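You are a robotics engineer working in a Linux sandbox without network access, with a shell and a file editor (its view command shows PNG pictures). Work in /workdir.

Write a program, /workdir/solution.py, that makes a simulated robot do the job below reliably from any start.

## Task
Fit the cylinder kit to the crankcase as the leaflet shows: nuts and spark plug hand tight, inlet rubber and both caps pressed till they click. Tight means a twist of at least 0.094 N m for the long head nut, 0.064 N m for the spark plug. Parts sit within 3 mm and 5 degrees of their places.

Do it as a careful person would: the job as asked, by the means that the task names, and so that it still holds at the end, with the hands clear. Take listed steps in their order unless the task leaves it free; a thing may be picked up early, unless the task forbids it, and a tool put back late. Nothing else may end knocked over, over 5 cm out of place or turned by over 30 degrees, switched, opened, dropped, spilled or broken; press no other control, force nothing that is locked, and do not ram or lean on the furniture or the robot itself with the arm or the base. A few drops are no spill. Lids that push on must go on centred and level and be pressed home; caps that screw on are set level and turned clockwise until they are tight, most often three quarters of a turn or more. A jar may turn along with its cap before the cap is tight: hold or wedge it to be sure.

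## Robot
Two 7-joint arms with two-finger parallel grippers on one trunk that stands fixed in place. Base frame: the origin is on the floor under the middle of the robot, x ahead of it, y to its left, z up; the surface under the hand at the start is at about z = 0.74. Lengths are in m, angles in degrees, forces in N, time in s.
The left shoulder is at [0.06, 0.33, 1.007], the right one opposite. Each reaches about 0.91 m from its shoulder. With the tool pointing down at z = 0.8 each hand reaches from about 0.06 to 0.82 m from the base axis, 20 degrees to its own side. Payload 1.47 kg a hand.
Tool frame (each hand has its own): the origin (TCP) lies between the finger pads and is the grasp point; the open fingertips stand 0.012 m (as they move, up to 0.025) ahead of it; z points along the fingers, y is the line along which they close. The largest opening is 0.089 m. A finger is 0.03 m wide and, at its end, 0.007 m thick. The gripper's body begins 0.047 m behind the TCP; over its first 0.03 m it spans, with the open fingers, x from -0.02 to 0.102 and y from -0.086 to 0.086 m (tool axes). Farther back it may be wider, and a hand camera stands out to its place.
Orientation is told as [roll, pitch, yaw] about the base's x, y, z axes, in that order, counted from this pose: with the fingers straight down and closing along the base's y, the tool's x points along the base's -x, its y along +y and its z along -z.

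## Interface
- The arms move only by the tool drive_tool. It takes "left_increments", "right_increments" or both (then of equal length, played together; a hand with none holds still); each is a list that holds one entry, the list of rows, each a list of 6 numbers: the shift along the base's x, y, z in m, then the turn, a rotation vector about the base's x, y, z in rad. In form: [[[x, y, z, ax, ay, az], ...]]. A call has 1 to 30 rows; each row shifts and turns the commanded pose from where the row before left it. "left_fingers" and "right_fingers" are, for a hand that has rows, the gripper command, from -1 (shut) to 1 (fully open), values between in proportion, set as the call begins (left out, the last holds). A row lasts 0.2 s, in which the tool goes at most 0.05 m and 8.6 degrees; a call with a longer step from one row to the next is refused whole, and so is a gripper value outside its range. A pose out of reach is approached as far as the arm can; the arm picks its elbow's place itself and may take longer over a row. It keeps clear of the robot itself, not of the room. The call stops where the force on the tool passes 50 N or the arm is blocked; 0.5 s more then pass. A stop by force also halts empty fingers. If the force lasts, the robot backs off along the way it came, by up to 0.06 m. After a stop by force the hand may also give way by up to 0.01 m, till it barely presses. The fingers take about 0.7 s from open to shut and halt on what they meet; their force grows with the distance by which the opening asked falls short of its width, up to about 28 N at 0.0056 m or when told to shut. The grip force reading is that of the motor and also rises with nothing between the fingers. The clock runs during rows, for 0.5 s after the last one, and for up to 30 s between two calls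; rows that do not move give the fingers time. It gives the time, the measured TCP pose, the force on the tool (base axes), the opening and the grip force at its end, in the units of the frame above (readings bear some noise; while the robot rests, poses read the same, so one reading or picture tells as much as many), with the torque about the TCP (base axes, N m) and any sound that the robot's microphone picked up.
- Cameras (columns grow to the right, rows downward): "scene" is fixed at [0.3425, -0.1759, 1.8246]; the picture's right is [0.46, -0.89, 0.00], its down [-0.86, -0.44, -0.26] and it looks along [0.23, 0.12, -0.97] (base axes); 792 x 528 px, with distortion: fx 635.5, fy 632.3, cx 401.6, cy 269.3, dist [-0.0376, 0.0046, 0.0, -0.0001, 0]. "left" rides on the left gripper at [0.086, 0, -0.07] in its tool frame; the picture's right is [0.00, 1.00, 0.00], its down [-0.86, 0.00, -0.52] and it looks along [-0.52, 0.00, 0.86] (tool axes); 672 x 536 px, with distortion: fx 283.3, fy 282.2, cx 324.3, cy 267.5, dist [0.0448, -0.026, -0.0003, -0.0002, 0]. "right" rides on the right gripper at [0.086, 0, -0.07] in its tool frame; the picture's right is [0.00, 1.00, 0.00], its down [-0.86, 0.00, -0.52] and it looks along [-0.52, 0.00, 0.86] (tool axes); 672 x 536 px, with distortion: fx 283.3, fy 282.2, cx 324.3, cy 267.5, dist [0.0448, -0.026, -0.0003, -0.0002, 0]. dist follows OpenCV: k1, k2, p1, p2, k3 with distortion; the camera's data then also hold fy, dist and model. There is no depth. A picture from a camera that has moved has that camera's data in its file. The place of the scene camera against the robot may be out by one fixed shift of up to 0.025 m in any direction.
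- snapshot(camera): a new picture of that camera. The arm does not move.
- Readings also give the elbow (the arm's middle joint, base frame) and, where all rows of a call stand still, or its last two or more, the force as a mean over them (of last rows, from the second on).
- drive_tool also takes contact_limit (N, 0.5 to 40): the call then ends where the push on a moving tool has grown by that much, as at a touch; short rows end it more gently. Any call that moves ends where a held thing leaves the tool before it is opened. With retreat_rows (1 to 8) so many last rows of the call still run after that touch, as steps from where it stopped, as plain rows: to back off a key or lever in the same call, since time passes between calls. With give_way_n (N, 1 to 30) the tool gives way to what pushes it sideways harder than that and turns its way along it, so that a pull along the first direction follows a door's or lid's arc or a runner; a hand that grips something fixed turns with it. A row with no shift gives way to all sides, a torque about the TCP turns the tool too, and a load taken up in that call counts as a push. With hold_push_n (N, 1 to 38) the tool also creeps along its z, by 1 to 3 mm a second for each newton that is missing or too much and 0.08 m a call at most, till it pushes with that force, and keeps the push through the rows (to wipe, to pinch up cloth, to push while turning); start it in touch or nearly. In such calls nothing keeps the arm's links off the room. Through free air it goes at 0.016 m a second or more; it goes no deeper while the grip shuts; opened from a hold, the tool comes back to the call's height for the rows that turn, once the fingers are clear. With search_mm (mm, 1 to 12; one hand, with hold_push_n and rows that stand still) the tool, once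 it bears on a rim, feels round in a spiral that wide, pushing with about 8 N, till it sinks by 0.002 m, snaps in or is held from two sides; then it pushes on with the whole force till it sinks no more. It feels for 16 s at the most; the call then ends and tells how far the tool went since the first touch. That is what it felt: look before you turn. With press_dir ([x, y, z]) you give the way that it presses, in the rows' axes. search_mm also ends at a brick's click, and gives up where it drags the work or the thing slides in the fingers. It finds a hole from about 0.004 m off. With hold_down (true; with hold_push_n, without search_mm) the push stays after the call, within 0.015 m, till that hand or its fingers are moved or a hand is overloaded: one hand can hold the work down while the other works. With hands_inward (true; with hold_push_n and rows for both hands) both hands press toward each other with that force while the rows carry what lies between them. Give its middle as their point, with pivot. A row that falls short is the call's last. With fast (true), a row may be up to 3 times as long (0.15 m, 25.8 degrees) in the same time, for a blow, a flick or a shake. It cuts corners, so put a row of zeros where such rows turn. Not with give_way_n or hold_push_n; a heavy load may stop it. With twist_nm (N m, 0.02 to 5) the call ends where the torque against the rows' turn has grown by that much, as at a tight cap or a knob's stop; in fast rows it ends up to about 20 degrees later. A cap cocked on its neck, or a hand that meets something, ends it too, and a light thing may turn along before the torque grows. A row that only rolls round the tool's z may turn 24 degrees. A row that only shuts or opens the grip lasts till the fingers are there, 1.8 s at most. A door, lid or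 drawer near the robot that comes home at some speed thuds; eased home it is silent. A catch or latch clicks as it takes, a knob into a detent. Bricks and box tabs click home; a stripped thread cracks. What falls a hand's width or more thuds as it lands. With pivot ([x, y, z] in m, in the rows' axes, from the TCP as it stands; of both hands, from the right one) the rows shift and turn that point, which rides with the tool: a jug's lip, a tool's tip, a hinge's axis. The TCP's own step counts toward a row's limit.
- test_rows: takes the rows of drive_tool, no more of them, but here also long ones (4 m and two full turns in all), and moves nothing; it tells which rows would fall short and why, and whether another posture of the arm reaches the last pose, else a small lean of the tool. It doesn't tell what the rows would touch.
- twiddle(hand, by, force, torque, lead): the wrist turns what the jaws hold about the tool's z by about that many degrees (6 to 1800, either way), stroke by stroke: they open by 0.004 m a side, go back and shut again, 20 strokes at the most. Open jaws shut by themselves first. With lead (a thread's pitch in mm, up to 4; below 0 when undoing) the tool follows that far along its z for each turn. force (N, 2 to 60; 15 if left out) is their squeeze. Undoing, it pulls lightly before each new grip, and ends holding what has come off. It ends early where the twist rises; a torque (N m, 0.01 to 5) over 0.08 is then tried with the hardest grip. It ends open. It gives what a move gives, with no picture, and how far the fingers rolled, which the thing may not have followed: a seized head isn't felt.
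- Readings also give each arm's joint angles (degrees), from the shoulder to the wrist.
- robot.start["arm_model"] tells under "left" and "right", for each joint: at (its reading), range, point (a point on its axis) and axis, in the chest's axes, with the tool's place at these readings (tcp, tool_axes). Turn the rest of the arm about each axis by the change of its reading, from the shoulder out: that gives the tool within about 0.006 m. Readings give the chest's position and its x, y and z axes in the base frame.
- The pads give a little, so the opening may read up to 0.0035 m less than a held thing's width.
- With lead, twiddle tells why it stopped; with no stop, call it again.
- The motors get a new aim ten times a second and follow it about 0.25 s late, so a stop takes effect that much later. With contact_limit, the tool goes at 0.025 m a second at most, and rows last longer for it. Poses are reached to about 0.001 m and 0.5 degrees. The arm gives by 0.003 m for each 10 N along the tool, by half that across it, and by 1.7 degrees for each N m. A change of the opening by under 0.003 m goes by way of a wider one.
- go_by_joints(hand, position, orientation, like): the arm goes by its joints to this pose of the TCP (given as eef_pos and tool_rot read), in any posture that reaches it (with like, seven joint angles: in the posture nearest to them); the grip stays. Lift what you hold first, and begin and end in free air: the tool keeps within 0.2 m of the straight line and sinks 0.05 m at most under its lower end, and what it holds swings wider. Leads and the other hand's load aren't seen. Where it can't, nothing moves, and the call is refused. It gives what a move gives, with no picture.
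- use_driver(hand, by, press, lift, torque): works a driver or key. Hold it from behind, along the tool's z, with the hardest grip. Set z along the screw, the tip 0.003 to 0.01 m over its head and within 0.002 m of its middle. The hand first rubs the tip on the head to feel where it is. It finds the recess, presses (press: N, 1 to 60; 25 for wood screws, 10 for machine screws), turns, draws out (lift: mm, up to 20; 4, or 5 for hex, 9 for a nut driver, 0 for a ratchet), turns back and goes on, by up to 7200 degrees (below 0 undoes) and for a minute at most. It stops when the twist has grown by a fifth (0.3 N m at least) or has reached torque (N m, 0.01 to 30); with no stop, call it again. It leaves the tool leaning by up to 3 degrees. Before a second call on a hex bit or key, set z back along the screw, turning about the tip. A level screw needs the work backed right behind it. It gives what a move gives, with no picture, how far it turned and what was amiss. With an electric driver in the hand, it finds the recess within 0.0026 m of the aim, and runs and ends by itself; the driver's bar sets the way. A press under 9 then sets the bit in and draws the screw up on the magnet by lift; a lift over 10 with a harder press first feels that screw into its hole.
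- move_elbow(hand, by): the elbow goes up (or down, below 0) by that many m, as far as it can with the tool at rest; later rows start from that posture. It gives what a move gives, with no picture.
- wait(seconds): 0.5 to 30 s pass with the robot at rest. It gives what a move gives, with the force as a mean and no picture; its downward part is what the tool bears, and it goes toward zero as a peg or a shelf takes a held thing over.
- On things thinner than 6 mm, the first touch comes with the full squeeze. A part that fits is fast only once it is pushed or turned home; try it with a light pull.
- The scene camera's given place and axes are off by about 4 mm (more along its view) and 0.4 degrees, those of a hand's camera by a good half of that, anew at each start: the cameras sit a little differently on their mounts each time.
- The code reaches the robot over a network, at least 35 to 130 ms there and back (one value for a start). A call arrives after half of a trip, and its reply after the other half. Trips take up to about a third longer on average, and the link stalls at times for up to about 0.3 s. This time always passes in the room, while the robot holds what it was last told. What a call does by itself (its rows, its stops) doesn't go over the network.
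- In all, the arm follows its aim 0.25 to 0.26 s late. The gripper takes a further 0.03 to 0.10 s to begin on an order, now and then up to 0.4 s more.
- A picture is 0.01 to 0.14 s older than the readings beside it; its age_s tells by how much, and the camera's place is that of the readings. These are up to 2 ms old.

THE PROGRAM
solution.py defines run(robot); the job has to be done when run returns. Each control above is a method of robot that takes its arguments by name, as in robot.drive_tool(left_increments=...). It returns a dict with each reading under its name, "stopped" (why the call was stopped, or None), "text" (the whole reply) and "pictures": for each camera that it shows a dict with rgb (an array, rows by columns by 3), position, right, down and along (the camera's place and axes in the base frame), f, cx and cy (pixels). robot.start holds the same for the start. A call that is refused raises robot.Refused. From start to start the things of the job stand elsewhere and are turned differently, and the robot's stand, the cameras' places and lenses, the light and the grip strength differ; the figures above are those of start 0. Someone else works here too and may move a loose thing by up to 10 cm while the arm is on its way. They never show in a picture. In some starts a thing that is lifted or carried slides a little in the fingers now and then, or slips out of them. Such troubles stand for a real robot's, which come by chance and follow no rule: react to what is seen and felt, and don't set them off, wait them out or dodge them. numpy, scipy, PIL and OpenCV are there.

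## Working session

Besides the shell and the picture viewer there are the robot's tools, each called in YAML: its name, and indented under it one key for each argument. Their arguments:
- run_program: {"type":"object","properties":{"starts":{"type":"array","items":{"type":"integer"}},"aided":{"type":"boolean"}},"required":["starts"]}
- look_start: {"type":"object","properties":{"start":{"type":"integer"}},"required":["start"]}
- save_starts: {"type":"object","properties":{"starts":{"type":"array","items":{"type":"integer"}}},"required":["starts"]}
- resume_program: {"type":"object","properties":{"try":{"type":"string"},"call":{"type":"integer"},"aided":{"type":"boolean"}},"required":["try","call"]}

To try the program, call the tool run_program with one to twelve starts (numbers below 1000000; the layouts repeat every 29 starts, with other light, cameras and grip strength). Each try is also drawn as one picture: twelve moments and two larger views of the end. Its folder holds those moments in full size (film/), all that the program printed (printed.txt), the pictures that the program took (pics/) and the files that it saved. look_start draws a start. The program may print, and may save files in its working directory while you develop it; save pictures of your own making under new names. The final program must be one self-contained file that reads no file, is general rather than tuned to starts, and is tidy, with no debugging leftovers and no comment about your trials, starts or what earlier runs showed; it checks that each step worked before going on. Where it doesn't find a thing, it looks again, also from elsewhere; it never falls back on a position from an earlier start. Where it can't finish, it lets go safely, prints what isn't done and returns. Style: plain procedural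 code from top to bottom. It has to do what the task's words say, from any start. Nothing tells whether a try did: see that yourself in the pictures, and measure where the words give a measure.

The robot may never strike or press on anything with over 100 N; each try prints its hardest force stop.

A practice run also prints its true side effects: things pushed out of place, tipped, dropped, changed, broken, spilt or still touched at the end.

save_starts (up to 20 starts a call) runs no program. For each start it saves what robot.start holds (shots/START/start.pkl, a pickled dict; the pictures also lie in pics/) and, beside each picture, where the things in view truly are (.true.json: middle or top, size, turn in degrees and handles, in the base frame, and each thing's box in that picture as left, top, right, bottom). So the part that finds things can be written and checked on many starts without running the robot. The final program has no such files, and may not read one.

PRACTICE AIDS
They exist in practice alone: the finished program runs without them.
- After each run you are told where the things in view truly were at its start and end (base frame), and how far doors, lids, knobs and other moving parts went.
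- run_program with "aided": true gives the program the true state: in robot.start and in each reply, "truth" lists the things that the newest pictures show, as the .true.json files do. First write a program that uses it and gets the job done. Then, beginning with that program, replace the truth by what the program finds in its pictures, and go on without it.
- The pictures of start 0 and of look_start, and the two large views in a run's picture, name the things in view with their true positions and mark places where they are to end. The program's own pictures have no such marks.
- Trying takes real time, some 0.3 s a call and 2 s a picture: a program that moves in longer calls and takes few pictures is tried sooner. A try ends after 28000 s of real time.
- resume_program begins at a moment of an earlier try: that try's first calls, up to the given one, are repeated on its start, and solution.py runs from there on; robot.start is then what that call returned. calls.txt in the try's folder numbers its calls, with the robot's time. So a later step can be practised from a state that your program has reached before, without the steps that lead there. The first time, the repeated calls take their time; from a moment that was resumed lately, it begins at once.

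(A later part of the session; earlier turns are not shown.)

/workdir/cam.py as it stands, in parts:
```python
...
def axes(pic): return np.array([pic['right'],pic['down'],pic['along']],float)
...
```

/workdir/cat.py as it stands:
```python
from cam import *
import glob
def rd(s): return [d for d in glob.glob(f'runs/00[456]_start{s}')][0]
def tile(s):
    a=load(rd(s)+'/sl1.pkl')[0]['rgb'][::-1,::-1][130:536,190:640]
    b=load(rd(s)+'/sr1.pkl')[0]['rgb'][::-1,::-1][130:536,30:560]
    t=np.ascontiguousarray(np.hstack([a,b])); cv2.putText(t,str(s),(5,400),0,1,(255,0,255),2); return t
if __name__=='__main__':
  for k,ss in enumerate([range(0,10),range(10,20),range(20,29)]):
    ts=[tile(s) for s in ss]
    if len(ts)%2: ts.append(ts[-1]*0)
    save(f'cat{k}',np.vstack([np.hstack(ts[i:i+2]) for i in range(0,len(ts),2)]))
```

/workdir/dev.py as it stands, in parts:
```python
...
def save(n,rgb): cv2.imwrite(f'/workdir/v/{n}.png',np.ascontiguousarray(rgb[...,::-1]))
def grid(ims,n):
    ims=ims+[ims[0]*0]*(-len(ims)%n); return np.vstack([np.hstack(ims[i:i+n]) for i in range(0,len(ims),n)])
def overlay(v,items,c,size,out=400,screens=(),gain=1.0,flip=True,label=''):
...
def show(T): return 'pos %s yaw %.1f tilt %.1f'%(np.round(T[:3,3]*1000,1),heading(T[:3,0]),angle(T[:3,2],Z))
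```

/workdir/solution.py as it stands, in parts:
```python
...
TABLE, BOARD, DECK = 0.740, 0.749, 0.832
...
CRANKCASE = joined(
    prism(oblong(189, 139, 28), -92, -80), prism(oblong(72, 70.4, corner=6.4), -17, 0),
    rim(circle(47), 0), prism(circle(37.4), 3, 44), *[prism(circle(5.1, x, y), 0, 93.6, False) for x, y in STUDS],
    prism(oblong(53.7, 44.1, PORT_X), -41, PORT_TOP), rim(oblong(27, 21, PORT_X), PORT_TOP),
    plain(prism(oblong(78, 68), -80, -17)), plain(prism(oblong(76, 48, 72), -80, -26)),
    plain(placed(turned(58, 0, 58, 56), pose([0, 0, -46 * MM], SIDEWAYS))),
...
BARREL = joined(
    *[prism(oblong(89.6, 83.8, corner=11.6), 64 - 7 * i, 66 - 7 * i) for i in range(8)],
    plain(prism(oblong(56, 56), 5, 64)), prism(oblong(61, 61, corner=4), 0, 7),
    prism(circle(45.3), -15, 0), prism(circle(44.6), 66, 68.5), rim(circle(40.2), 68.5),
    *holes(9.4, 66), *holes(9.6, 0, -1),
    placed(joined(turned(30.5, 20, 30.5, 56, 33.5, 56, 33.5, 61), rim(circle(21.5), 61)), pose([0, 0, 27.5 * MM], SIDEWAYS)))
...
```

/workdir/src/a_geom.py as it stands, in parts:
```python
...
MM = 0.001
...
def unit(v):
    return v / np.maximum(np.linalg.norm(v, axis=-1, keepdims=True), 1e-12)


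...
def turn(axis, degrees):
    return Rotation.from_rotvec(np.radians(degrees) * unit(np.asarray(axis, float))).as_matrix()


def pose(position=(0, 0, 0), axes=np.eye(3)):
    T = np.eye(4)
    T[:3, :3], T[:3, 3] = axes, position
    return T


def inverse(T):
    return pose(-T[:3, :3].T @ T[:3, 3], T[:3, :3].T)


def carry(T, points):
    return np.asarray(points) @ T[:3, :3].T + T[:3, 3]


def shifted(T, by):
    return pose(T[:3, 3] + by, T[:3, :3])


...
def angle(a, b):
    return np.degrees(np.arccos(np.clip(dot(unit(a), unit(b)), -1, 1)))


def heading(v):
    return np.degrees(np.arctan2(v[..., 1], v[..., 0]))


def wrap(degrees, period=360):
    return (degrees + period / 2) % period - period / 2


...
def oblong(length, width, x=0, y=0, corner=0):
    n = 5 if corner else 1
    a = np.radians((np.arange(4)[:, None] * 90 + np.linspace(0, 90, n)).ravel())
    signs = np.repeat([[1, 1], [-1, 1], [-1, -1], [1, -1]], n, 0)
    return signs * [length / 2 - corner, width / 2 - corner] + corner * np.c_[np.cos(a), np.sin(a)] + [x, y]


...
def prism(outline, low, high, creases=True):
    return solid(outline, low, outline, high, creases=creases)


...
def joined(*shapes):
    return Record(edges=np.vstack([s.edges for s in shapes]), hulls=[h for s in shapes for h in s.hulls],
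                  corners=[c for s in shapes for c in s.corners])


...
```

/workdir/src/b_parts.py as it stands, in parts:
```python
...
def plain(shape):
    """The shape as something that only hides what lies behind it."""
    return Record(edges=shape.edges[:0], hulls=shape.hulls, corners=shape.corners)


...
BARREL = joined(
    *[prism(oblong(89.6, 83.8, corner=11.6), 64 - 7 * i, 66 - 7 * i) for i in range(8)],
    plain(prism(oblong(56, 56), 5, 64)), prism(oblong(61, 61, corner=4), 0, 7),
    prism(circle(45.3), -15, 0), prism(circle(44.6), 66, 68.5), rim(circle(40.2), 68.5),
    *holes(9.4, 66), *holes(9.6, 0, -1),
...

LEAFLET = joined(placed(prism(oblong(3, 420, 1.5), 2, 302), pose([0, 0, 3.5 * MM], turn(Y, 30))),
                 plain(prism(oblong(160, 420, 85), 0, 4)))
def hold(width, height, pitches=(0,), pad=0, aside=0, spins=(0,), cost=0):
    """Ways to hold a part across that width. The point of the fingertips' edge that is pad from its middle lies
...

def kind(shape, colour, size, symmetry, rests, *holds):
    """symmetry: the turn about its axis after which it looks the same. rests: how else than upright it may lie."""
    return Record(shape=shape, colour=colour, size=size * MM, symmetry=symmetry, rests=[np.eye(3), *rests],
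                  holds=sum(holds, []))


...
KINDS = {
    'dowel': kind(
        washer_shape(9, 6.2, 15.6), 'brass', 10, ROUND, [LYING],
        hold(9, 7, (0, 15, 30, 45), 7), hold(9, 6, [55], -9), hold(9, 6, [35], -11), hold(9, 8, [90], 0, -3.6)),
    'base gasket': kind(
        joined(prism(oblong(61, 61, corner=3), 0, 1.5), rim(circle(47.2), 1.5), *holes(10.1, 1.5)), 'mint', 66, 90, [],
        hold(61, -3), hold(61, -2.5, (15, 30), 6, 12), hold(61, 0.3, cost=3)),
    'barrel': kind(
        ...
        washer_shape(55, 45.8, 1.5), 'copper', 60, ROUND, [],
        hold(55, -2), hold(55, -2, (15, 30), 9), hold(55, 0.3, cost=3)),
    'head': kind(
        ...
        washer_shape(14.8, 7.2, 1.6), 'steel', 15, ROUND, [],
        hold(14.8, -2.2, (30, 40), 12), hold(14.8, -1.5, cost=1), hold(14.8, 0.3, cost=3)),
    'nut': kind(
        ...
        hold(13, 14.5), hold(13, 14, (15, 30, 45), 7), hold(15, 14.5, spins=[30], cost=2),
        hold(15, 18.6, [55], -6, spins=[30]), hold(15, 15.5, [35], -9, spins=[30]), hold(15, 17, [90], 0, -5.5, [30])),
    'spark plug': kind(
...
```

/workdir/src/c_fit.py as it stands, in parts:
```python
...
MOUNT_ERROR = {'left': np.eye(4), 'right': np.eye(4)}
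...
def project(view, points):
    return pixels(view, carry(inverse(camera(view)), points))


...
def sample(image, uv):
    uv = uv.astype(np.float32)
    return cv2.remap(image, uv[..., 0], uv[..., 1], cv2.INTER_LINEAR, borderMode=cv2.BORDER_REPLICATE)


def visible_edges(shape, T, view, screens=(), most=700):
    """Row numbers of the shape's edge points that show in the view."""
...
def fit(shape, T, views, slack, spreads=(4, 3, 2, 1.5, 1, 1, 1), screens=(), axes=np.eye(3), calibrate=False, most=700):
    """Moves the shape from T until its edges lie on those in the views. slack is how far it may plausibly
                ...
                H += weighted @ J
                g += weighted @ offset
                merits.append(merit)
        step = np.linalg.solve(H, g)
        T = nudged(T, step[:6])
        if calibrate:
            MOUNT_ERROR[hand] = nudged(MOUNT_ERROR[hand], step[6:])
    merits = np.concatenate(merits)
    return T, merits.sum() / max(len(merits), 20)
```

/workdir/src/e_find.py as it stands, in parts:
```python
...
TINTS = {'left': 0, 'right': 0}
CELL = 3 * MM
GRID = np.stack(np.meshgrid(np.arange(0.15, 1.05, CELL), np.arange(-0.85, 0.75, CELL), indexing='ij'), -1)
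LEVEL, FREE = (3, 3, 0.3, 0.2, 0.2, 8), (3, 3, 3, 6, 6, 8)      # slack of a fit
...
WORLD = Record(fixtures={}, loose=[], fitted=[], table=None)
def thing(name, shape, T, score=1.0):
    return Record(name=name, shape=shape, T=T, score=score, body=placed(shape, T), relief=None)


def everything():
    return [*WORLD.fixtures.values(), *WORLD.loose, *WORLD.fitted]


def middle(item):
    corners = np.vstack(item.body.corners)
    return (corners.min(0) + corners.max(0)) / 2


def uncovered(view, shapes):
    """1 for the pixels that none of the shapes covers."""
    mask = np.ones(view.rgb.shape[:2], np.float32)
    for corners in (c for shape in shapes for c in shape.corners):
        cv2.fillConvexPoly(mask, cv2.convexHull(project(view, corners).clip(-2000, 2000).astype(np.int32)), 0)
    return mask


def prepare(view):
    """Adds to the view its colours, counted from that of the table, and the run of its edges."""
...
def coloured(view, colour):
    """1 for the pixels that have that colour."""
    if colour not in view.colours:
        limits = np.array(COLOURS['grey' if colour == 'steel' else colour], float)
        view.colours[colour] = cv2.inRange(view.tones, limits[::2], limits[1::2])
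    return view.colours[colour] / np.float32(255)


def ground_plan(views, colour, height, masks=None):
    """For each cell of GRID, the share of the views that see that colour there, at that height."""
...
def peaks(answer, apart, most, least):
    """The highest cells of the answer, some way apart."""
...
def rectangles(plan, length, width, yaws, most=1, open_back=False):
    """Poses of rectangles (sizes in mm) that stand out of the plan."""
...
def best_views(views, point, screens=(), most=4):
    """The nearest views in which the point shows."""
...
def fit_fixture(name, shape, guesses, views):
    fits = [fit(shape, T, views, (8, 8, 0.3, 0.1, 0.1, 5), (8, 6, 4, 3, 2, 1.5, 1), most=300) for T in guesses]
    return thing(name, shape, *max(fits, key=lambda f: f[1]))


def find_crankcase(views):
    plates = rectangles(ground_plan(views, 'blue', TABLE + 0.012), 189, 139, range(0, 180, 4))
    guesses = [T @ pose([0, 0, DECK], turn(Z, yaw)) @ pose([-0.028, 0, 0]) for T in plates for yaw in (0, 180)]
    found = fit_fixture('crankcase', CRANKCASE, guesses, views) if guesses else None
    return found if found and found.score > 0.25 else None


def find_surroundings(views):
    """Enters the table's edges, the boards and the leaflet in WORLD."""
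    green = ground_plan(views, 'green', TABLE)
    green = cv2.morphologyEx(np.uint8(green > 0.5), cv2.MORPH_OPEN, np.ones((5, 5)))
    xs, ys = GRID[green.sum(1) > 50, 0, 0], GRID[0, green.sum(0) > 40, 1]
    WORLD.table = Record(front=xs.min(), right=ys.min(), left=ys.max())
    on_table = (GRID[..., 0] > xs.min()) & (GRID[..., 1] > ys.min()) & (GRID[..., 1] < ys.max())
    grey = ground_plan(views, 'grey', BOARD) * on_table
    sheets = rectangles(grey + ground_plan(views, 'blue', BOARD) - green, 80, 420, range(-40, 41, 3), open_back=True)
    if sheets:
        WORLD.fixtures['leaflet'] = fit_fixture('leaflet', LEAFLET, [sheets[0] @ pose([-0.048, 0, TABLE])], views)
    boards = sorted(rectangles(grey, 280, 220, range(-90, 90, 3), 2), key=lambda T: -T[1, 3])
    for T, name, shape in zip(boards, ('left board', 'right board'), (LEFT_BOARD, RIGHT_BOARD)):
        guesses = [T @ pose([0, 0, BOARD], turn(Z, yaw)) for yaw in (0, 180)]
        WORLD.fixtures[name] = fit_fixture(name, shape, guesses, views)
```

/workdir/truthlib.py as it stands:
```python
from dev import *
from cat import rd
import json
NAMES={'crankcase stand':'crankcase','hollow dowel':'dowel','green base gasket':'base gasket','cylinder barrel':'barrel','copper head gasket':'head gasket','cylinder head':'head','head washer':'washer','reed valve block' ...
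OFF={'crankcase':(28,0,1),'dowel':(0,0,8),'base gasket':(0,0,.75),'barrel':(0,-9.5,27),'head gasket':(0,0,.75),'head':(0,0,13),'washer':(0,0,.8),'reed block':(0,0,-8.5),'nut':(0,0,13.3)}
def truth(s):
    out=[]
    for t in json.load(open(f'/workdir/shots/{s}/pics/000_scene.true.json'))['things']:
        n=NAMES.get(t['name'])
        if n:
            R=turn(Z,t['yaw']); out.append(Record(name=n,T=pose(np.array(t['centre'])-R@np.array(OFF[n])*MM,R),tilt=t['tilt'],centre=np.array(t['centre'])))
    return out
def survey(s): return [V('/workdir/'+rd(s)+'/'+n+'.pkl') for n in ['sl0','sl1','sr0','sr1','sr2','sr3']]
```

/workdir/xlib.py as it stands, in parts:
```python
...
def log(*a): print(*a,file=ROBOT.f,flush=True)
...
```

```bash
cd /workdir; python3 - <<'E'
import re
s=open('src/e_find.py').read()
old=s[s.index("    grey = ground_plan(views, 'grey', BOARD) * on_table"):]
new='''    grey = ground_plan(views, 'grey', BOARD) * on_table
    behind = GRID[..., 0] > xs.min() + 0.3
    boards = rectangles(grey * (GRID[..., 0] < xs.min() + 0.42), 280, 220, range(-90, 90, 3), 2)
    for T, name in zip(sorted(boards, key=lambda T: -T[1, 3]), ('left board', 'right board')):
        guesses = [T @ pose([0, 0, BOARD], turn(Z, yaw)) for yaw in (0, 180)]
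        WORLD.fixtures[name] = fit_fixture(name, LEFT_BOARD if name == 'left board' else RIGHT_BOARD, guesses, views)
    paper = np.where(behind, grey + ground_plan(views, 'blue', BOARD) - green, -1).astype(np.float32)
    sheets = [T @ pose([-0.048, 0, TABLE]) for T in rectangles(paper, 80, 420, range(-40, 41, 3), 3, open_back=True)]
    if sheets:
        WORLD.fixtures['leaflet'] = fit_fixture('leaflet', LEAFLET, sheets, views)


def screens_for(point, views, skip=None):
    """The hulls of the other things that may stand between a camera and the point."""
    found = []
    for item in everything():
        if item is not skip:
            for hull, corners in zip(item.body.hulls, item.body.corners):
                if corners[:, 2].max() > point[2] - 5 * MM and np.linalg.norm(corners.mean(0) - point) < 0.2:
                    found.append(hull)
    return found


def resting(shape, axes, spot):
    """The pose in which the shape, so turned, stands with its middle on the spot."""
    corners = np.vstack(shape.corners) @ axes.T
    low, high = corners.min(0), corners.max(0)
    return pose(spot - [*(low + high)[:2] / 2, low[2]], axes)


def rough_poses(kind, spot, views, screens, most=3):
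    """Poses near the spot in which the part's edges run best with those in the views."""
    reach, pace = 9 * MM + kind.size / 10, 2 * MM + kind.size / 80
    steps = np.arange(-reach, reach + MM, pace)
    offsets = np.array(list(product(steps, steps, (0, BOARD - TABLE, 17 * MM))))
    ranked = []
    for i, rest in enumerate(kind.rests):
        period = 360 if i else kind.symmetry
        for yaw in np.arange(0, period, 6 if kind.size > 0.05 and period > ROUND else 15):
            T = resting(kind.shape, turn(Z, yaw) @ rest, np.r_[spot, TABLE])
            total, count = np.zeros(len(offsets)), 20
            for view in views:
                edges = kind.shape.edges[visible_edges(kind.shape, shifted(T, 9 * MM * Z), view, screens, 120)]
                if len(edges):
                    points = carry(T, edges[:, :3])
                    uv = project(view, points)
                    u, v = unit(project(view, points + 0.1 * MM * edges[:, 3:6] @ T[:3, :3].T) - uv).T
                    moves = project(view, points.mean(0) + offsets) - project(view, points.mean(0))
                    total += np.einsum('ijk,jk->i', sample(view.run, uv + moves[:, None]), np.c_[v * v - u * u, -2 * u * v])
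                    count += len(edges)
            ranked.append((-total.max() / count, len(ranked), shifted(T, offsets[total.argmax()])))
    return [T for _, _, T in sorted(ranked)[:most]]


def colour_share(item, views):
    """How much of what the views show of the part has its colour."""
    shown = area = 1e-6
    for view in views:
        mask = (1 - uncovered(view, [item.body])) * view.free
        shown, area = shown + (mask * coloured(view, KINDS[item.name].colour)).sum(), area + mask.sum()
    return shown / area


def candidates(name, views, masks, most):
    """Fits the part at the spots that look most like it."""
    kind, found = KINDS[name], []
    height = np.vstack(kind.shape.corners)[:, 2].ptp() if False else np.ptp(np.vstack(kind.shape.corners)[:, 2])
    plan = np.max([ground_plan(views, kind.colour, TABLE + 5 * MM + share * height, masks) for share in (0.25, 0.8)], 0)
    width = kind.size / CELL
    answer = cv2.GaussianBlur(plan, (0, 0), width / 4) - cv2.GaussianBlur(plan, (0, 0), width / 1.5)
    table = WORLD.table
    answer *= (GRID[..., 0] > table.front) & (GRID[..., 1] > table.right) & (GRID[..., 1] < table.left)
    for cell in peaks(answer, 0.7 * kind.size + 6 * MM, most, 0.02):
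        point = np.r_[GRID[cell], BOARD + height / 2]
        screens = screens_for(point, views)
        near = best_views(views, point, screens)
        if near:
            fits = [fit(kind.shape, T, near, FREE, (3, 2, 2, 1.5, 1, 1), screens, most=300)
                    for T in rough_poses(kind, GRID[cell], near, screens)]
            item = thing(name, kind.shape, *max(fits, key=lambda f: f[1]))
            item.share, item.seed = colour_share(item, near), answer[cell]
            found.append(item)
    return found
'''
open('src/e_find.py','w').write(s.replace(old,new))
E
cat > f2.py <<'E'
from truthlib import *
import sys
COUNT={'dowel':2,'washer':4,'nut':4}
def setup(s):
    TINTS.update(left=0,right=0); WORLD.fixtures.clear(); WORLD.loose.clear(); MOUNT_ERROR.update(left=np.eye(4),right=np.eye(4))
    vs=[prepare(v) for v in survey(s)]; c=find_crankcase(vs)
    for h in ('right','left'): fit(CRANKCASE,c.T,[v for v in vs if v.hand==h],(1,1,.5,.1,.1,1),calibrate=True)
    WORLD.fixtures['crankcase']=c; find_surroundings(vs); return vs
if __name__=='__main__':
  for s in map(int,sys.argv[1:]):
    vs=setup(s); tr=truth(s); F=WORLD.fixtures
    print('==',s,'leaf %.2f'%F['leaflet'].score,show(F['leaflet'].T))
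    masks=[v.free*uncovered(v,[F['crankcase'].body,F['leaflet'].body]) for v in vs]
    for name in KINDS:
        t=time.time(); cs=candidates(name,vs,masks,COUNT.get(name,1)+3); out=[]
        for c in cs:
            d=[(np.linalg.norm(middle(c)-x.centre)*1000,x.name) for x in tr]; d=min(d)
            out.append('%s[%.2f s%.2f c%.2f t%.0f %s]'%('*' if d[1]==name and d[0]<12 else '',c.seed,c.score,c.share,angle(c.T[:3,2],Z),'%.0f'%d[0] if d[1]==name and d[0]<12 else d[1][:4] if d[0]<40 else ''))
        print('%-12s %.1fs'%(name,time.time()-t),' '.join(out))
E
python3 f2.py 0 16 26
```

```text
== 0 leaf 0.87 pos [785.  -22.3 740.7] yaw 5.1 tilt 0.1
dowel        0.4s *[0.42 s0.75 c0.43 t1 2] *[0.39 s0.66 c0.44 t2 2] [0.29 s0.35 c0.02 t85 nut] [0.23 s0.51 c1.00 t90 ]
base gasket  0.7s *[0.10 s0.46 c0.25 t1 3] *[0.07 s0.42 c0.21 t4 9] [0.03 s0.87 c0.07 t4 ] [0.02 s0.12 c0.06 t6 dowe]
barrel       3.2s [0.39 s0.45 c0.62 t4 head] [0.23 s0.33 c0.89 t4 barr] [0.18 s0.22 c0.63 t91 ] [0.16 s0.14 c0.43 t1 ]
head gasket  0.1s *[0.11 s0.71 c0.35 t2 3] *[0.10 s0.28 c0.19 t8 10] [0.04 s0.10 c0.01 t7 ]
head         0.7s *[0.40 s0.63 c0.98 t6 1] [0.23 s0.21 c0.92 t5 ] [0.23 s0.14 c0.49 t4 ]
washer       0.1s [0.38 s0.22 c0.95 t2 ] *[0.32 s0.70 c0.96 t2 2] *[0.32 s0.79 c0.97 t0 2]
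nut          1.1s *[0.41 s0.49 c0.86 t1 1] *[0.40 s0.50 c0.85 t1 1] *[0.40 s0.51 c0.55 t1 2] *[0.37 s0.55 c0.92 t1 3] *[0.37 s0.46 c0.64 t1 2] *[0.32 s0.56 c0.94 t1 3] [0.28 s0.31 c0.23 t86 ]
spark plug   0.4s [0.35 s0.51 c0.69 t1 ] [0.30 s0.33 c0.68 t81 ]
plug cap     0.6s [0.46 s0.76 c0.70 t0 ] [0.10 s0.34 c0.38 t86 ] [0.07 s0.36 c0.66 t2 ] [0.05 s0.33 c0.29 t97 ]
reed block   1.1s *[0.50 s0.65 c0.85 t2 2] [0.39 s0.42 c0.86 t50 ] [0.27 s0.29 c0.34 t51 ] [0.27 s0.34 c0.49 t54 head]
inlet rubber 2.2s [0.50 s0.32 c0.84 t101 reed] [0.39 s0.57 c0.85 t3 ] [0.25 s0.37 c0.47 t101 head] [0.24 s0.32 c0.45 t108 ]
inlet cap    0.1s [0.52 s0.89 c0.78 t2 ] [0.08 s0.46 c0.56 t2 ] [0.04 s0.88 c0.78 t5 ]
== 16 leaf 0.82 pos [746.6   7.6 740.2] yaw -7.5 tilt 0.1
dowel        0.3s *[0.37 s0.66 c0.56 t2 3] [0.24 s0.46 c1.00 t88 ] [0.24 s0.46 c0.18 t91 ] [0.22 s0.25 c0.04 t83 nut]
base gasket  0.5s *[0.09 s0.48 c0.23 t2 7] *[0.08 s0.23 c0.17 t11 9] [0.03 s0.11 c0.05 t2 ]
barrel       5.8s [0.29 s0.30 c0.97 t4 head] *[0.26 s0.45 c0.97 t2 10] [0.24 s0.13 c0.27 t1 ] [0.18 s0.23 c0.82 t1 barr]
head gasket  0.1s *[0.11 s0.73 c0.35 t2 3] [0.09 s0.00 c0.20 t0 head]
head         0.9s [0.31 s0.12 c0.68 t1 ] [0.30 s0.18 c0.81 t1 barr] *[0.29 s0.56 c1.00 t6 4] [0.21 s0.13 c0.65 t0 ]
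washer       0.1s [0.32 s0.27 c0.99 t1 ] [0.31 s0.15 c0.71 t1 ] [0.28 s0.18 c0.53 t1 ] [0.27 s0.13 c0.99 t2 ]
nut          1.1s *[0.46 s0.43 c0.75 t1 4] *[0.45 s0.52 c0.84 t1 2] *[0.43 s0.46 c0.78 t3 4] *[0.31 s0.53 c0.74 t92 3] *[0.31 s0.53 c0.74 t92 3] [0.27 s0.30 c0.24 t4 dowe] [0.21 s0.34 c0.02 t88 ]
spark plug   0.3s [0.38 s0.48 c0.87 t1 ] [0.24 s0.21 c0.68 t87 ]
plug cap     0.5s [0.42 s0.81 c0.73 t0 ] [0.15 s0.41 c0.49 t92 ] [0.13 s0.81 c0.73 t0 ] [0.10 s0.36 c0.45 t80 ]
reed block   1.0s [0.46 s0.29 c0.67 t2 ] *[0.46 s0.67 c0.87 t1 3] [0.37 s0.20 c0.67 t3 ] [0.35 s0.22 c0.43 t45 ]
inlet rubber 1.9s [0.46 s0.21 c0.82 t7 reed] [0.45 s0.62 c0.80 t25 ] [0.36 s0.22 c0.74 t109 barr] [0.32 s0.16 c0.38 t28 ]
inlet cap    0.1s [0.52 s0.89 c0.75 t2 ] [0.09 s0.64 c0.72 t3 ] [0.02 s0.43 c0.81 t13 ]
== 26 leaf 0.86 pos [667.  -42.9 739.6] yaw 3.5 tilt 0.0
dowel        0.4s *[0.45 s0.53 c0.54 t2 1] *[0.39 s0.49 c0.62 t2 2] [0.25 s0.40 c0.05 t87 reed] [0.22 s0.29 c0.02 t91 nut]
base gasket  0.5s *[0.09 s0.45 c0.22 t1 7] *[0.07 s0.31 c0.19 t1 7] [0.03 s0.10 c0.05 t2 ]
barrel       4.9s [0.35 s0.32 c0.70 t5 head] [0.26 s0.39 c0.86 t1 barr] [0.20 s0.13 c0.32 t4 ] [0.18 s0.18 c0.88 t3 ]
head gasket  0.1s *[0.12 s0.67 c0.35 t4 3] *[0.10 s0.29 c0.19 t10 9]
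head         0.8s *[0.36 s0.46 c0.98 t5 2] [0.28 s0.14 c0.44 t6 ] [0.27 s0.24 c0.96 t3 barr]
washer       0.1s [0.40 s0.16 c0.97 t0 ] [0.40 s0.18 c0.98 t0 ] [0.39 s0.18 c0.96 t2 ] [0.38 s0.18 c0.98 t0 ] [0.33 s0.22 c0.24 t1 ] [0.33 s0.29 c0.48 t0 ]
nut          1.3s *[0.42 s0.46 c0.83 t2 1] *[0.42 s0.50 c0.81 t1 1] *[0.40 s0.50 c0.83 t2 1] *[0.40 s0.47 c0.84 t0 2] [0.27 s0.22 c0.10 t90 ] [0.26 s0.24 c0.17 t86 ] *[0.26 s0.46 c0.83 t2 1]
spark plug   0.3s [0.36 s0.39 c0.87 t1 ] [0.30 s0.05 c0.08 t90 ] [0.27 s0.26 c0.97 t89 ]
plug cap     0.4s [0.43 s0.77 c0.75 t1 ] [0.40 s0.73 c0.72 t1 ] [0.17 s0.22 c0.00 t98 ]
reed block   0.9s *[0.48 s0.65 c0.79 t68 7] [0.44 s0.24 c0.71 t72 ] [0.29 s0.27 c0.50 t6 barr] [0.25 s0.35 c0.66 t56 ]
inlet rubber 1.9s [0.49 s0.32 c0.41 t111 reed] [0.43 s0.57 c0.82 t2 ] [0.28 s0.24 c0.49 t32 barr] [0.27 s0.28 c0.55 t32 barr]
inlet cap    0.1s [0.56 s0.82 c0.74 t2 ] [0.04 s0.82 c0.74 t2 ]
```

```bash
cd /workdir; cat > f3.py <<'E'
from f2 import *
ims=[]
for s in map(int,sys.argv[1:]):
    vs=setup(s); tr=truth(s); F=WORLD.fixtures
    masks=[v.free*uncovered(v,[F['crankcase'].body,F['leaflet'].body]) for v in vs]
    b=[x for x in tr if x.name=='barrel'][0]
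    cs=candidates('barrel',vs,masks,3); c=min(cs,key=lambda c:np.linalg.norm(middle(c)-b.centre))
    near=best_views(vs,b.centre,screens_for(b.centre,vs))
    T,sc=fit(BARREL,b.T,near,FREE,(3,2,2,1.5,1,1),most=300)
    print(s,show(c.T),'%.2f'%c.score,'| true',show(b.T),b.tilt,'| from true',show(T),'%.2f'%sc,len(near))
    for v in (near+near+near)[:2]: ims+= [overlay(v,[(BARREL,c.T)],b.centre,0.16,300),overlay(v,[(BARREL,T)],b.centre,0.16,300)]
save('a',grid(ims,4))
E
python3 f3.py 0 16 26 6
```

```text
0 pos [688.  239.6 752.7] yaw 0.3 tilt 3.7 0.33 | true pos [669.5 246.7 764. ] yaw 92.0 tilt 0.0 0 | from true pos [667.9 245.  765. ] yaw 92.1 tilt 0.9 0.47 3
16 pos [593.8  64.5 754.8] yaw 42.7 tilt 2.0 0.45 | true pos [596.8  64.2 755. ] yaw 41.0 tilt 0.0 0 | from true pos [594.6  64.5 755.2] yaw 41.9 tilt 0.8 0.49 4
26 pos [624.9 307.1 772. ] yaw 121.1 tilt 0.5 0.39 | true pos [618.9 306.1 757. ] yaw 121.0 tilt 0.0 13 | from true pos [616.3 307.  756.4] yaw 123.8 tilt 2.6 0.34 3
6 pos [518.8 474.9 784.9] yaw -12.2 tilt 89.6 0.65 | true pos [534.2 508.9 758. ] yaw -20.0 tilt 0.0 90 | from true pos [533.1 510.1 757.6] yaw -19.1 tilt 2.1 0.15 1
```

View /workdir/v/a.png

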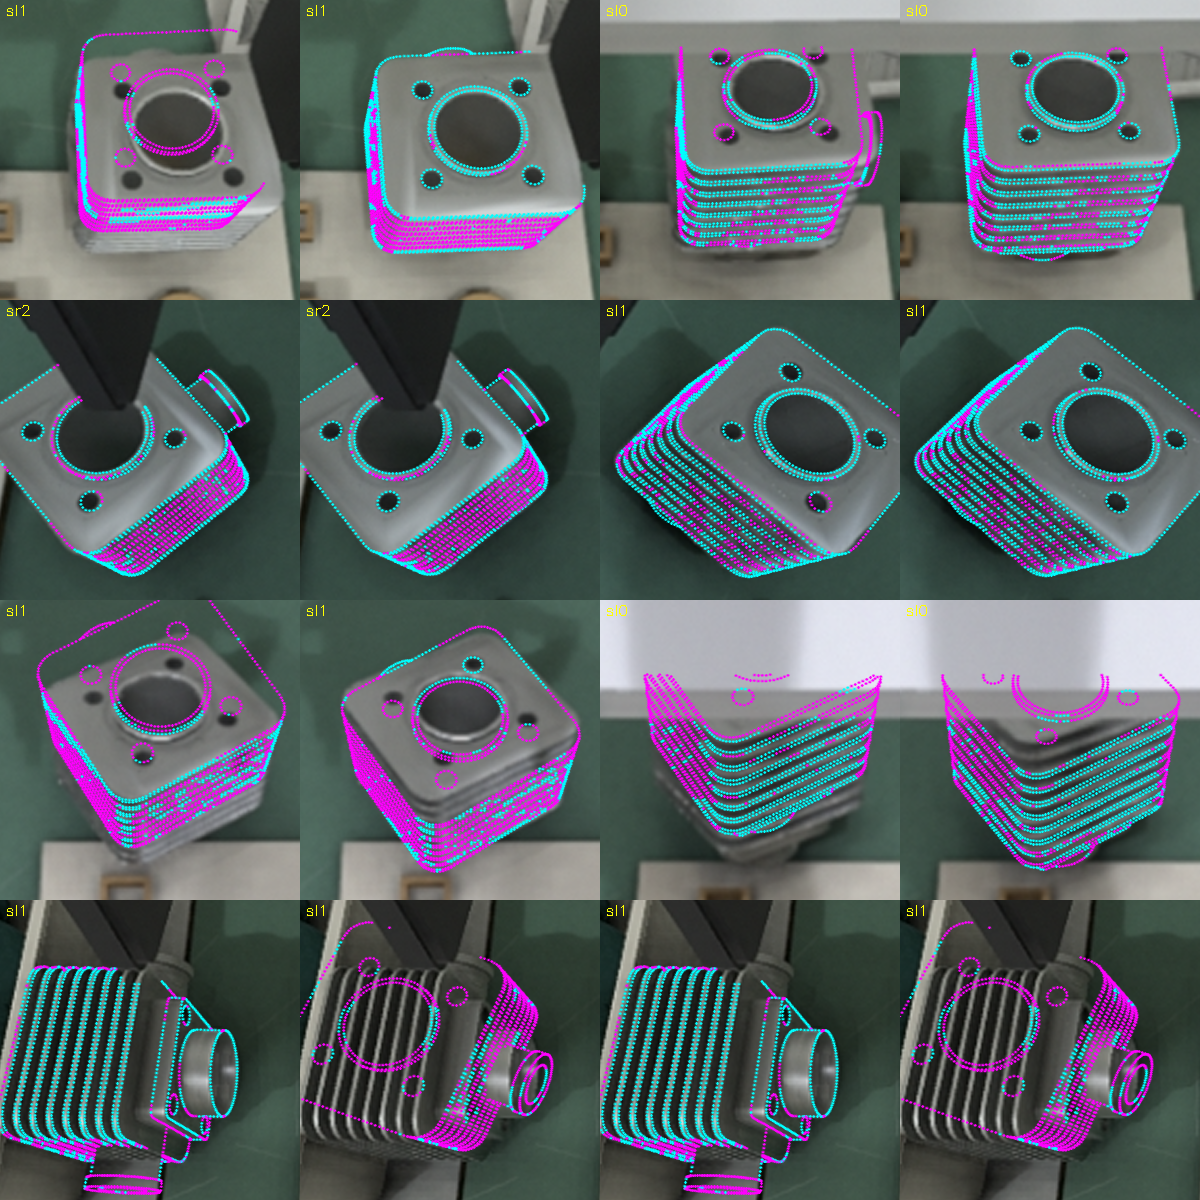

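```bash
cd /workdir; python3 - <<'E'
s=open('src/b_parts.py').read()
s=s.replace("""    *[prism(oblong(89.6, 83.8, corner=11.6), 64 - 7 * i, 66 - 7 * i) for i in range(8)],
    plain(prism(oblong(56, 56), 5, 64)), prism(oblong(61, 61, corner=4), 0, 7),
""","""    prism(oblong(89.6, 83.8, corner=11.6), 15, 66), plain(prism(oblong(56, 56), 5, 16)), prism(oblong(61, 61, corner=4), 0, 7),
""")
open('src/b_parts.py','w').write(s)
s=open('src/c_fit.py').read()
s=s.replace("""Gives the pose and the share of edges found.\"\"\"""","""Gives the pose, the share of the edges
    that were found, and as evidence how many more than by chance.\"\"\"""")
s=s.replace("    return T, merits.sum() / max(len(merits), 20)","    return Record(T=T, score=merits.sum() / max(len(merits), 20), evidence=(merits - 0.25).sum())")
open('src/c_fit.py','w').write(s)
s=open('src/e_find.py').read()
s=s.replace("    return thing(name, shape, *max(fits, key=lambda f: f[1]))\n\n\ndef find_crank","    best = max(fits, key=lambda f: f.score)\n    return thing(name, shape, best.T, best.score)\n\n\ndef find_crank")
s=s[:s.index("def candidates(")]
s+='''def best_fit(shape, guesses, views, screens):
    return max((fit(shape, T, views, FREE, (3, 2, 2, 1.5, 1, 1), screens) for T in guesses), key=lambda f: f.evidence)


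def polished(name, found, views, screens):
    """Tries whether the part fits better leaning a little, or turned by quarters."""
    kind = KINDS[name]
    centre = pose(np.vstack(kind.shape.corners).mean(0))
    for turns in ([turn(axis, 11) for axis in (X, Y, -X, -Y)], [turn(Z, a) for a in range(90, kind.symmetry, 90)]) * 2:
        guesses = [found.T] + [found.T @ centre @ pose(axes=R) @ inverse(centre) for R in turns]
        found = best_fit(kind.shape, guesses, views, screens)
    return found


def seeds(name, views, masks, most):
    """The spots of the table that look most like the part."""
    kind, table = KINDS[name], WORLD.table
    height = np.ptp(np.vstack(kind.shape.corners)[:, 2])
    plan = np.max([ground_plan(views, kind.colour, TABLE + 5 * MM + share * height, masks) for share in (0.25, 0.8)], 0)
    width = kind.size / CELL
    answer = cv2.GaussianBlur(plan, (0, 0), width / 4) - cv2.GaussianBlur(plan, (0, 0), width / 1.5)
    answer *= (GRID[..., 0] > table.front) & (GRID[..., 1] > table.right) & (GRID[..., 1] < table.left)
    spots = [GRID[cell] for cell in peaks(answer, 0.7 * kind.size + 6 * MM, most, 0.05)]
    for board, x, y in HOLDERS.get(name, []):
        if board in WORLD.fixtures:
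            spots.append(carry(WORLD.fixtures[board].T, [x * MM, y * MM, 0])[:2])
    return [np.r_[spot, BOARD + height / 2] for spot in spots]


def candidate(name, point, views):
    """The part as it fits best near the point, or None."""
    kind, screens = KINDS[name], screens_for(point, views)
    near = best_views(views, point, screens)
    if not near:
        return None
    found = best_fit(kind.shape, rough_poses(kind, point[:2], near, screens), near, screens)
    if kind.size > 0.03 and found.score > 0.2:
        found = polished(name, found, near, screens)
    item = thing(name, kind.shape, found.T, found.score)
    item.share = colour_share(item, near)
    item.merit = item.score * min(item.share / kind.filled, 1)
    return item


def overlapping(a, b):
    return np.linalg.norm((middle(a) - middle(b))[:2]) < 0.3 * (KINDS[a.name].size + KINDS[b.name].size) + 3 * MM


def missing(name):
    return KINDS[name].count - sum(item.name == name for item in WORLD.loose + WORLD.fitted)


def find_parts(views, log=None):
    """Enters in WORLD those of the missing parts that the views show."""
    for group in (('plug cap', 'inlet cap', 'head gasket'), ('reed block', 'inlet rubber'), ('barrel', 'head'),
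                  ('base gasket', 'nut', 'dowel'), ('spark plug', 'washer')):
        names = [name for name in group if missing(name)]
        if not names:
            continue
        known = [item.body for item in everything() if not item.name.endswith('board')]
        masks = [view.free * uncovered(view, known) for view in views]
        found = [candidate(name, point, views) for name in names for point in seeds(name, views, masks, missing(name) + 3)]
        for item in sorted(filter(None, found), key=lambda item: -item.merit):
            clash = any(overlapping(item, o) for o in WORLD.loose)
            if item.merit > 0.3 and missing(item.name) and not clash:
                WORLD.loose.append(item)
            elif log is not None and not clash:
                log.append(item)
'''
open('src/e_find.py','w').write(s)
s=open('src/b_parts.py').read()
s=s.replace('''def kind(shape, colour, size, symmetry, rests, *holds):
    """symmetry: the turn about its axis after which it looks the same. rests: how else than upright it may lie."""
    return Record(shape=shape, colour=colour, size=size * MM, symmetry=symmetry, rests=[np.eye(3), *rests],
                  holds=sum(holds, []))
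''','''def kind(shape, colour, size, symmetry, rests, *holds, count=1, filled=0.7):
    """symmetry: the turn about its axis after which it looks the same. rests: how else than upright it may lie.
    filled: how much of its outline shows its colour."""
    return Record(shape=shape, colour=colour, size=size * MM, symmetry=symmetry, rests=[np.eye(3), *rests],
                  holds=sum(holds, []), count=count, filled=filled)
''')
s=s.replace("hold(9, 8, [90], 0, -3.6)),","hold(9, 8, [90], 0, -3.6),\n        count=2, filled=0.4),")
s=s.replace("hold(61, 0.3, cost=3)),","hold(61, 0.3, cost=3), filled=0.2),").replace("hold(55, 0.3, cost=3)),","hold(55, 0.3, cost=3), filled=0.25),")
s=s.replace("hold(14.8, 0.3, cost=3)),","hold(14.8, 0.3, cost=3), count=4),").replace("hold(15, 17, [90], 0, -5.5, [30])),","hold(15, 17, [90], 0, -5.5, [30]),\n        count=4),")
s=s.replace("LEAFLET = joined(","""HOLDERS = {'base gasket': [('left board', -85, -51)], 'head gasket': [('left board', -35, 63)],
           'washer': [('right board', -108, y) for y in (78, 36, -6, -48)]}

LEAFLET = joined(""")
open('src/b_parts.py','w').write(s)
s=open('f2.py').read()
s=s[:s.index("if __name__")]+'''def report(s,rej):
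    tr=truth(s); out=[]
    for name in KINDS:
        its=[c for c in WORLD.loose if c.name==name]; o=[]
        for c in its:
            ts=[x for x in tr if x.name==name]; f=''
            if ts:
                x=min(ts,key=lambda x:np.linalg.norm(middle(c)-x.centre)); d=np.linalg.norm(middle(c)-x.centre)*1000
                dy=wrap(heading(c.T[:3,0])-heading(x.T[:3,0]),KINDS[name].symmetry); dt=angle(c.T[:3,2],Z)-x.tilt
                if d>(9 if x.tilt>30 else 5) and (name!='nut' or len(ts)==4): f+=' D%.0f'%d
                if abs(dt)>5 and d<20: f+=' T%.0f'%dt
                if abs(dy)>5 and KINDS[name].symmetry>60 and x.tilt<30: f+=' Y%.0f'%dy
            o.append('%.0f%s'%(c.merit*100,f))
        r=max([c.merit for c in rej if c.name==name and not any(overlapping(c,q) for q in WORLD.loose)]+[0])
        out.append(name.split()[-1][:4]+':'+','.join(o)+('/%.0f'%(r*100) if r>0.25 else '')+(' MISSING' if missing(name) else ''))
    return ' '.join(out)
if __name__=='__main__':
  for s in map(int,sys.argv[1:]):
    vs=setup(s); t=time.time(); rej=[]; find_parts(vs,rej)
    print(s,'%.0fs leaf %.2f'%(time.time()-t,WORLD.fixtures['leaflet'].score),report(s,rej),flush=True)
    pickle.dump((WORLD,MOUNT_ERROR),open(f'w/{s}.pkl','wb'))
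'''
open('f2.py','w').write(s)
E
mkdir -p w; export OMP_NUM_THREADS=1 OPENBLAS_NUM_THREADS=1; python3 f2.py $(seq 0 14) > o1.txt & python3 f2.py $(seq 15 28) > o2.txt; wait; cat o1.txt o2.txt
```

```text
0 18s leaf 0.87 dowe:75,66 gask:67 barr:43 D13 Y-88/32 gask:71 head:62 wash:79,70 MISSING nut:56,50,43,40 plug:52 cap:76 bloc:65 rubb:59 cap:89
1 17s leaf 0.90 dowe:53,50 gask: MISSING barr:59 gask: MISSING head:57 wash: MISSING nut:59,53,50,39 plug:50 cap:77 bloc:54/42 rubb:59/38 cap:89
2 18s leaf 0.83 dowe:53,53 gask:67 barr:62 gask:78 head:59 wash:/26 MISSING nut:51,47,47,33 plug:49 cap:66 bloc:66 rubb:61 cap:89
3 16s leaf 0.73 dowe:58 D5,43 T89 gask:53 D8 barr:56 D7 gask:70 D7 T7 head:52 wash: MISSING nut:42/29 MISSING plug: MISSING cap:58 bloc:66 D7 rubb:61 cap:82
4 17s leaf 0.85 dowe:65,46 gask:71 barr:73/25 gask:75 head:62 wash:30 D499/30 MISSING nut:54,53,52,51 plug:54 cap:83 bloc:64 rubb:67 cap:87
5 15s leaf 0.86 dowe:63,58/57 gask: MISSING barr:67 gask:78 head:56 wash:81,74,70 MISSING nut:58,51,49/27 MISSING plug:50 cap:76/57 bloc:52 D11 rubb:64 cap:81
6 13s leaf 0.88 dowe:79,61 gask:63 barr:53 D14 gask:73 head:55 wash: MISSING nut:54 T6,49,48,32 plug:46 cap:69 bloc:69 rubb:70/31 cap:83
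7 13s leaf 0.13 dowe:42 T6 MISSING gask: MISSING barr:33 D12 T9 Y85/30 gask:68 T7 head:65 wash: MISSING nut:53,49,47,46 plug: MISSING cap:76 bloc:69/36 rubb:42 cap:86
8 14s leaf 0.12 dowe:57 T5,57 D295/50 gask:68 barr:50 D455 Y84/41 gask:68 T8 head:59 wash:68,34 D497 MISSING nut:55,50,49,48 plug:47 cap:77/73 bloc:48 rubb: MISSING cap:89
9 16s leaf 0.14 dowe:60 MISSING gask:30 D9 T20 Y-15 barr:40 D12 T7 Y91/31 gask:80 head:60 wash:33 D351/29 MISSING nut:60,55,50,47 plug:50/27 cap:79 bloc:63 rubb:50 cap:87
10 13s leaf 0.76 dowe:73,56 gask:65 barr:65/25 gask:74 D12 T8 head:62 wash:76 D344/26 MISSING nut:51,49,42,40 plug: MISSING cap:78 bloc:52 D10/34 rubb:65/57 cap:87
11 18s leaf 0.82 dowe:53,35 T90 gask:66 barr:62 D8 gask:65 head:62 wash:73 MISSING nut:56,54,54,53 plug:51 cap:66/26 bloc:71 rubb:53 cap:43
12 15s leaf 0.79 dowe:58,52 D18 gask:63 barr:/29 MISSING gask:68 T8 head:46 D7 wash:64 D8,61 MISSING nut:50,43 T-8,36 D6,36 plug:47 cap:73 bloc:65 T5 rubb:55 cap:80
13 19s leaf 0.88 dowe:53,50 gask:67 barr:35 D44 Y-14/26 gask:69 head:48 wash:77,68 MISSING nut:52,51,46,44 plug:46 cap:79 bloc:54 rubb:49 cap:64
14 15s leaf 0.80 dowe:56,42 D10 T96 gask:64 barr:62 gask:69 head:50 wash:/25 MISSING nut:56,51,47,44 plug:43 cap:80 bloc:68 D6 rubb:51 cap:86
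15 15s leaf 0.13 dowe:60,60 D339/59 gask:69 barr:45 D375 Y-109/27 gask:73 head:67 wash:30 D45/28 MISSING nut:57 D14,52,46,44 plug:52/30 cap:72 bloc:66 rubb:35 cap:67
16 21s leaf 0.82 dowe:66,53 D13 gask:69 barr:68 D10 gask:73 head:56 wash:/27 MISSING nut:53,52,46,43 plug:49 cap:81 bloc:67 rubb:63 cap:89
17 14s leaf 0.11 dowe:64 D7,43 D7 gask:64 barr:38 D348 Y-93/31 gask:69 head: MISSING wash:72,67 MISSING nut:52,50,44 MISSING plug:/26 MISSING cap:73 bloc:68 rubb:56/53 cap:81
18 17s leaf 0.87 dowe:59,55 gask:65 barr:84 D350 Y174/72 gask:69 head:48 wash:/27 MISSING nut:49,40,39/29 MISSING plug:33/28 cap:73/28 bloc:60/26 rubb:54 cap:83
19 14s leaf 0.10 dowe:50 D209,46 D204/45 gask: MISSING barr:59 gask:66 D5 head:50 wash:47 D245 MISSING nut:50,46,45,41 plug:48 cap:70 bloc:39 D357/26 rubb:33 cap:83
20 15s leaf 0.83 dowe:64,57 gask:67 barr:61 D7 gask:71 head:59 wash:73,69 MISSING nut:55,53,52,47 plug: MISSING cap:81/33 bloc:60 rubb:61/32 cap:87
21 18s leaf 0.78 dowe:48 MISSING gask:62 barr:60 gask:79 head:55 wash:44 D109,30 D137/25 MISSING nut:55,45,35/26 MISSING plug: MISSING cap:77 bloc:63 D5 rubb:64 cap:82
22 13s leaf 0.11 dowe:70,53 D329/52 gask:68 barr:59 D19 Y180/29 gask:78 head:67 wash:/29 MISSING nut:56,55,47,35 plug:52/30 cap:74/26 bloc:62/35 rubb:42/38 cap:87
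23 15s leaf 0.22 dowe:61 D395,61 D368/56 gask:71 barr:/25 MISSING gask:79 head:61 wash:33 D455/29 MISSING nut:53 MISSING plug:47 cap:79 bloc:69 rubb:69 cap: MISSING
24 17s leaf 0.15 dowe:63,59/47 gask:67 D5 barr:65/29 gask:76 D5 head: MISSING wash: MISSING nut:52,52,52,48 plug:52/40 cap:79 bloc: MISSING rubb:39 cap:70
25 16s leaf 0.83 dowe:62 MISSING gask:67 barr:62 D5 gask:56 D15 T29 head:62 wash:32 D156/29 MISSING nut:57,50,48,34 plug:54 cap:73 bloc:68/42 rubb:61 cap:85
26 17s leaf 0.86 dowe:53,49/28 gask:66 barr:38 T-6 gask:69 T5 head:57 wash: MISSING nut:50,50,47,46 plug:41/26 cap:77 bloc:66 rubb:56 cap:82
27 18s leaf 0.86 dowe:67,56/29 gask:72 barr:63 gask:78 head:61 wash:32 D46 MISSING nut:50,45,40/25 MISSING plug:51/26 cap:82 bloc:73 rubb:68 cap:87
28 14s leaf 0.90 dowe:70,48 D481/40 gask: MISSING barr:69 D14 Y-180 gask:73 head:58 D6 wash: MISSING nut:53,51,49,47 plug: MISSING cap:69 bloc:62/34 rubb:66/35 cap:83
```

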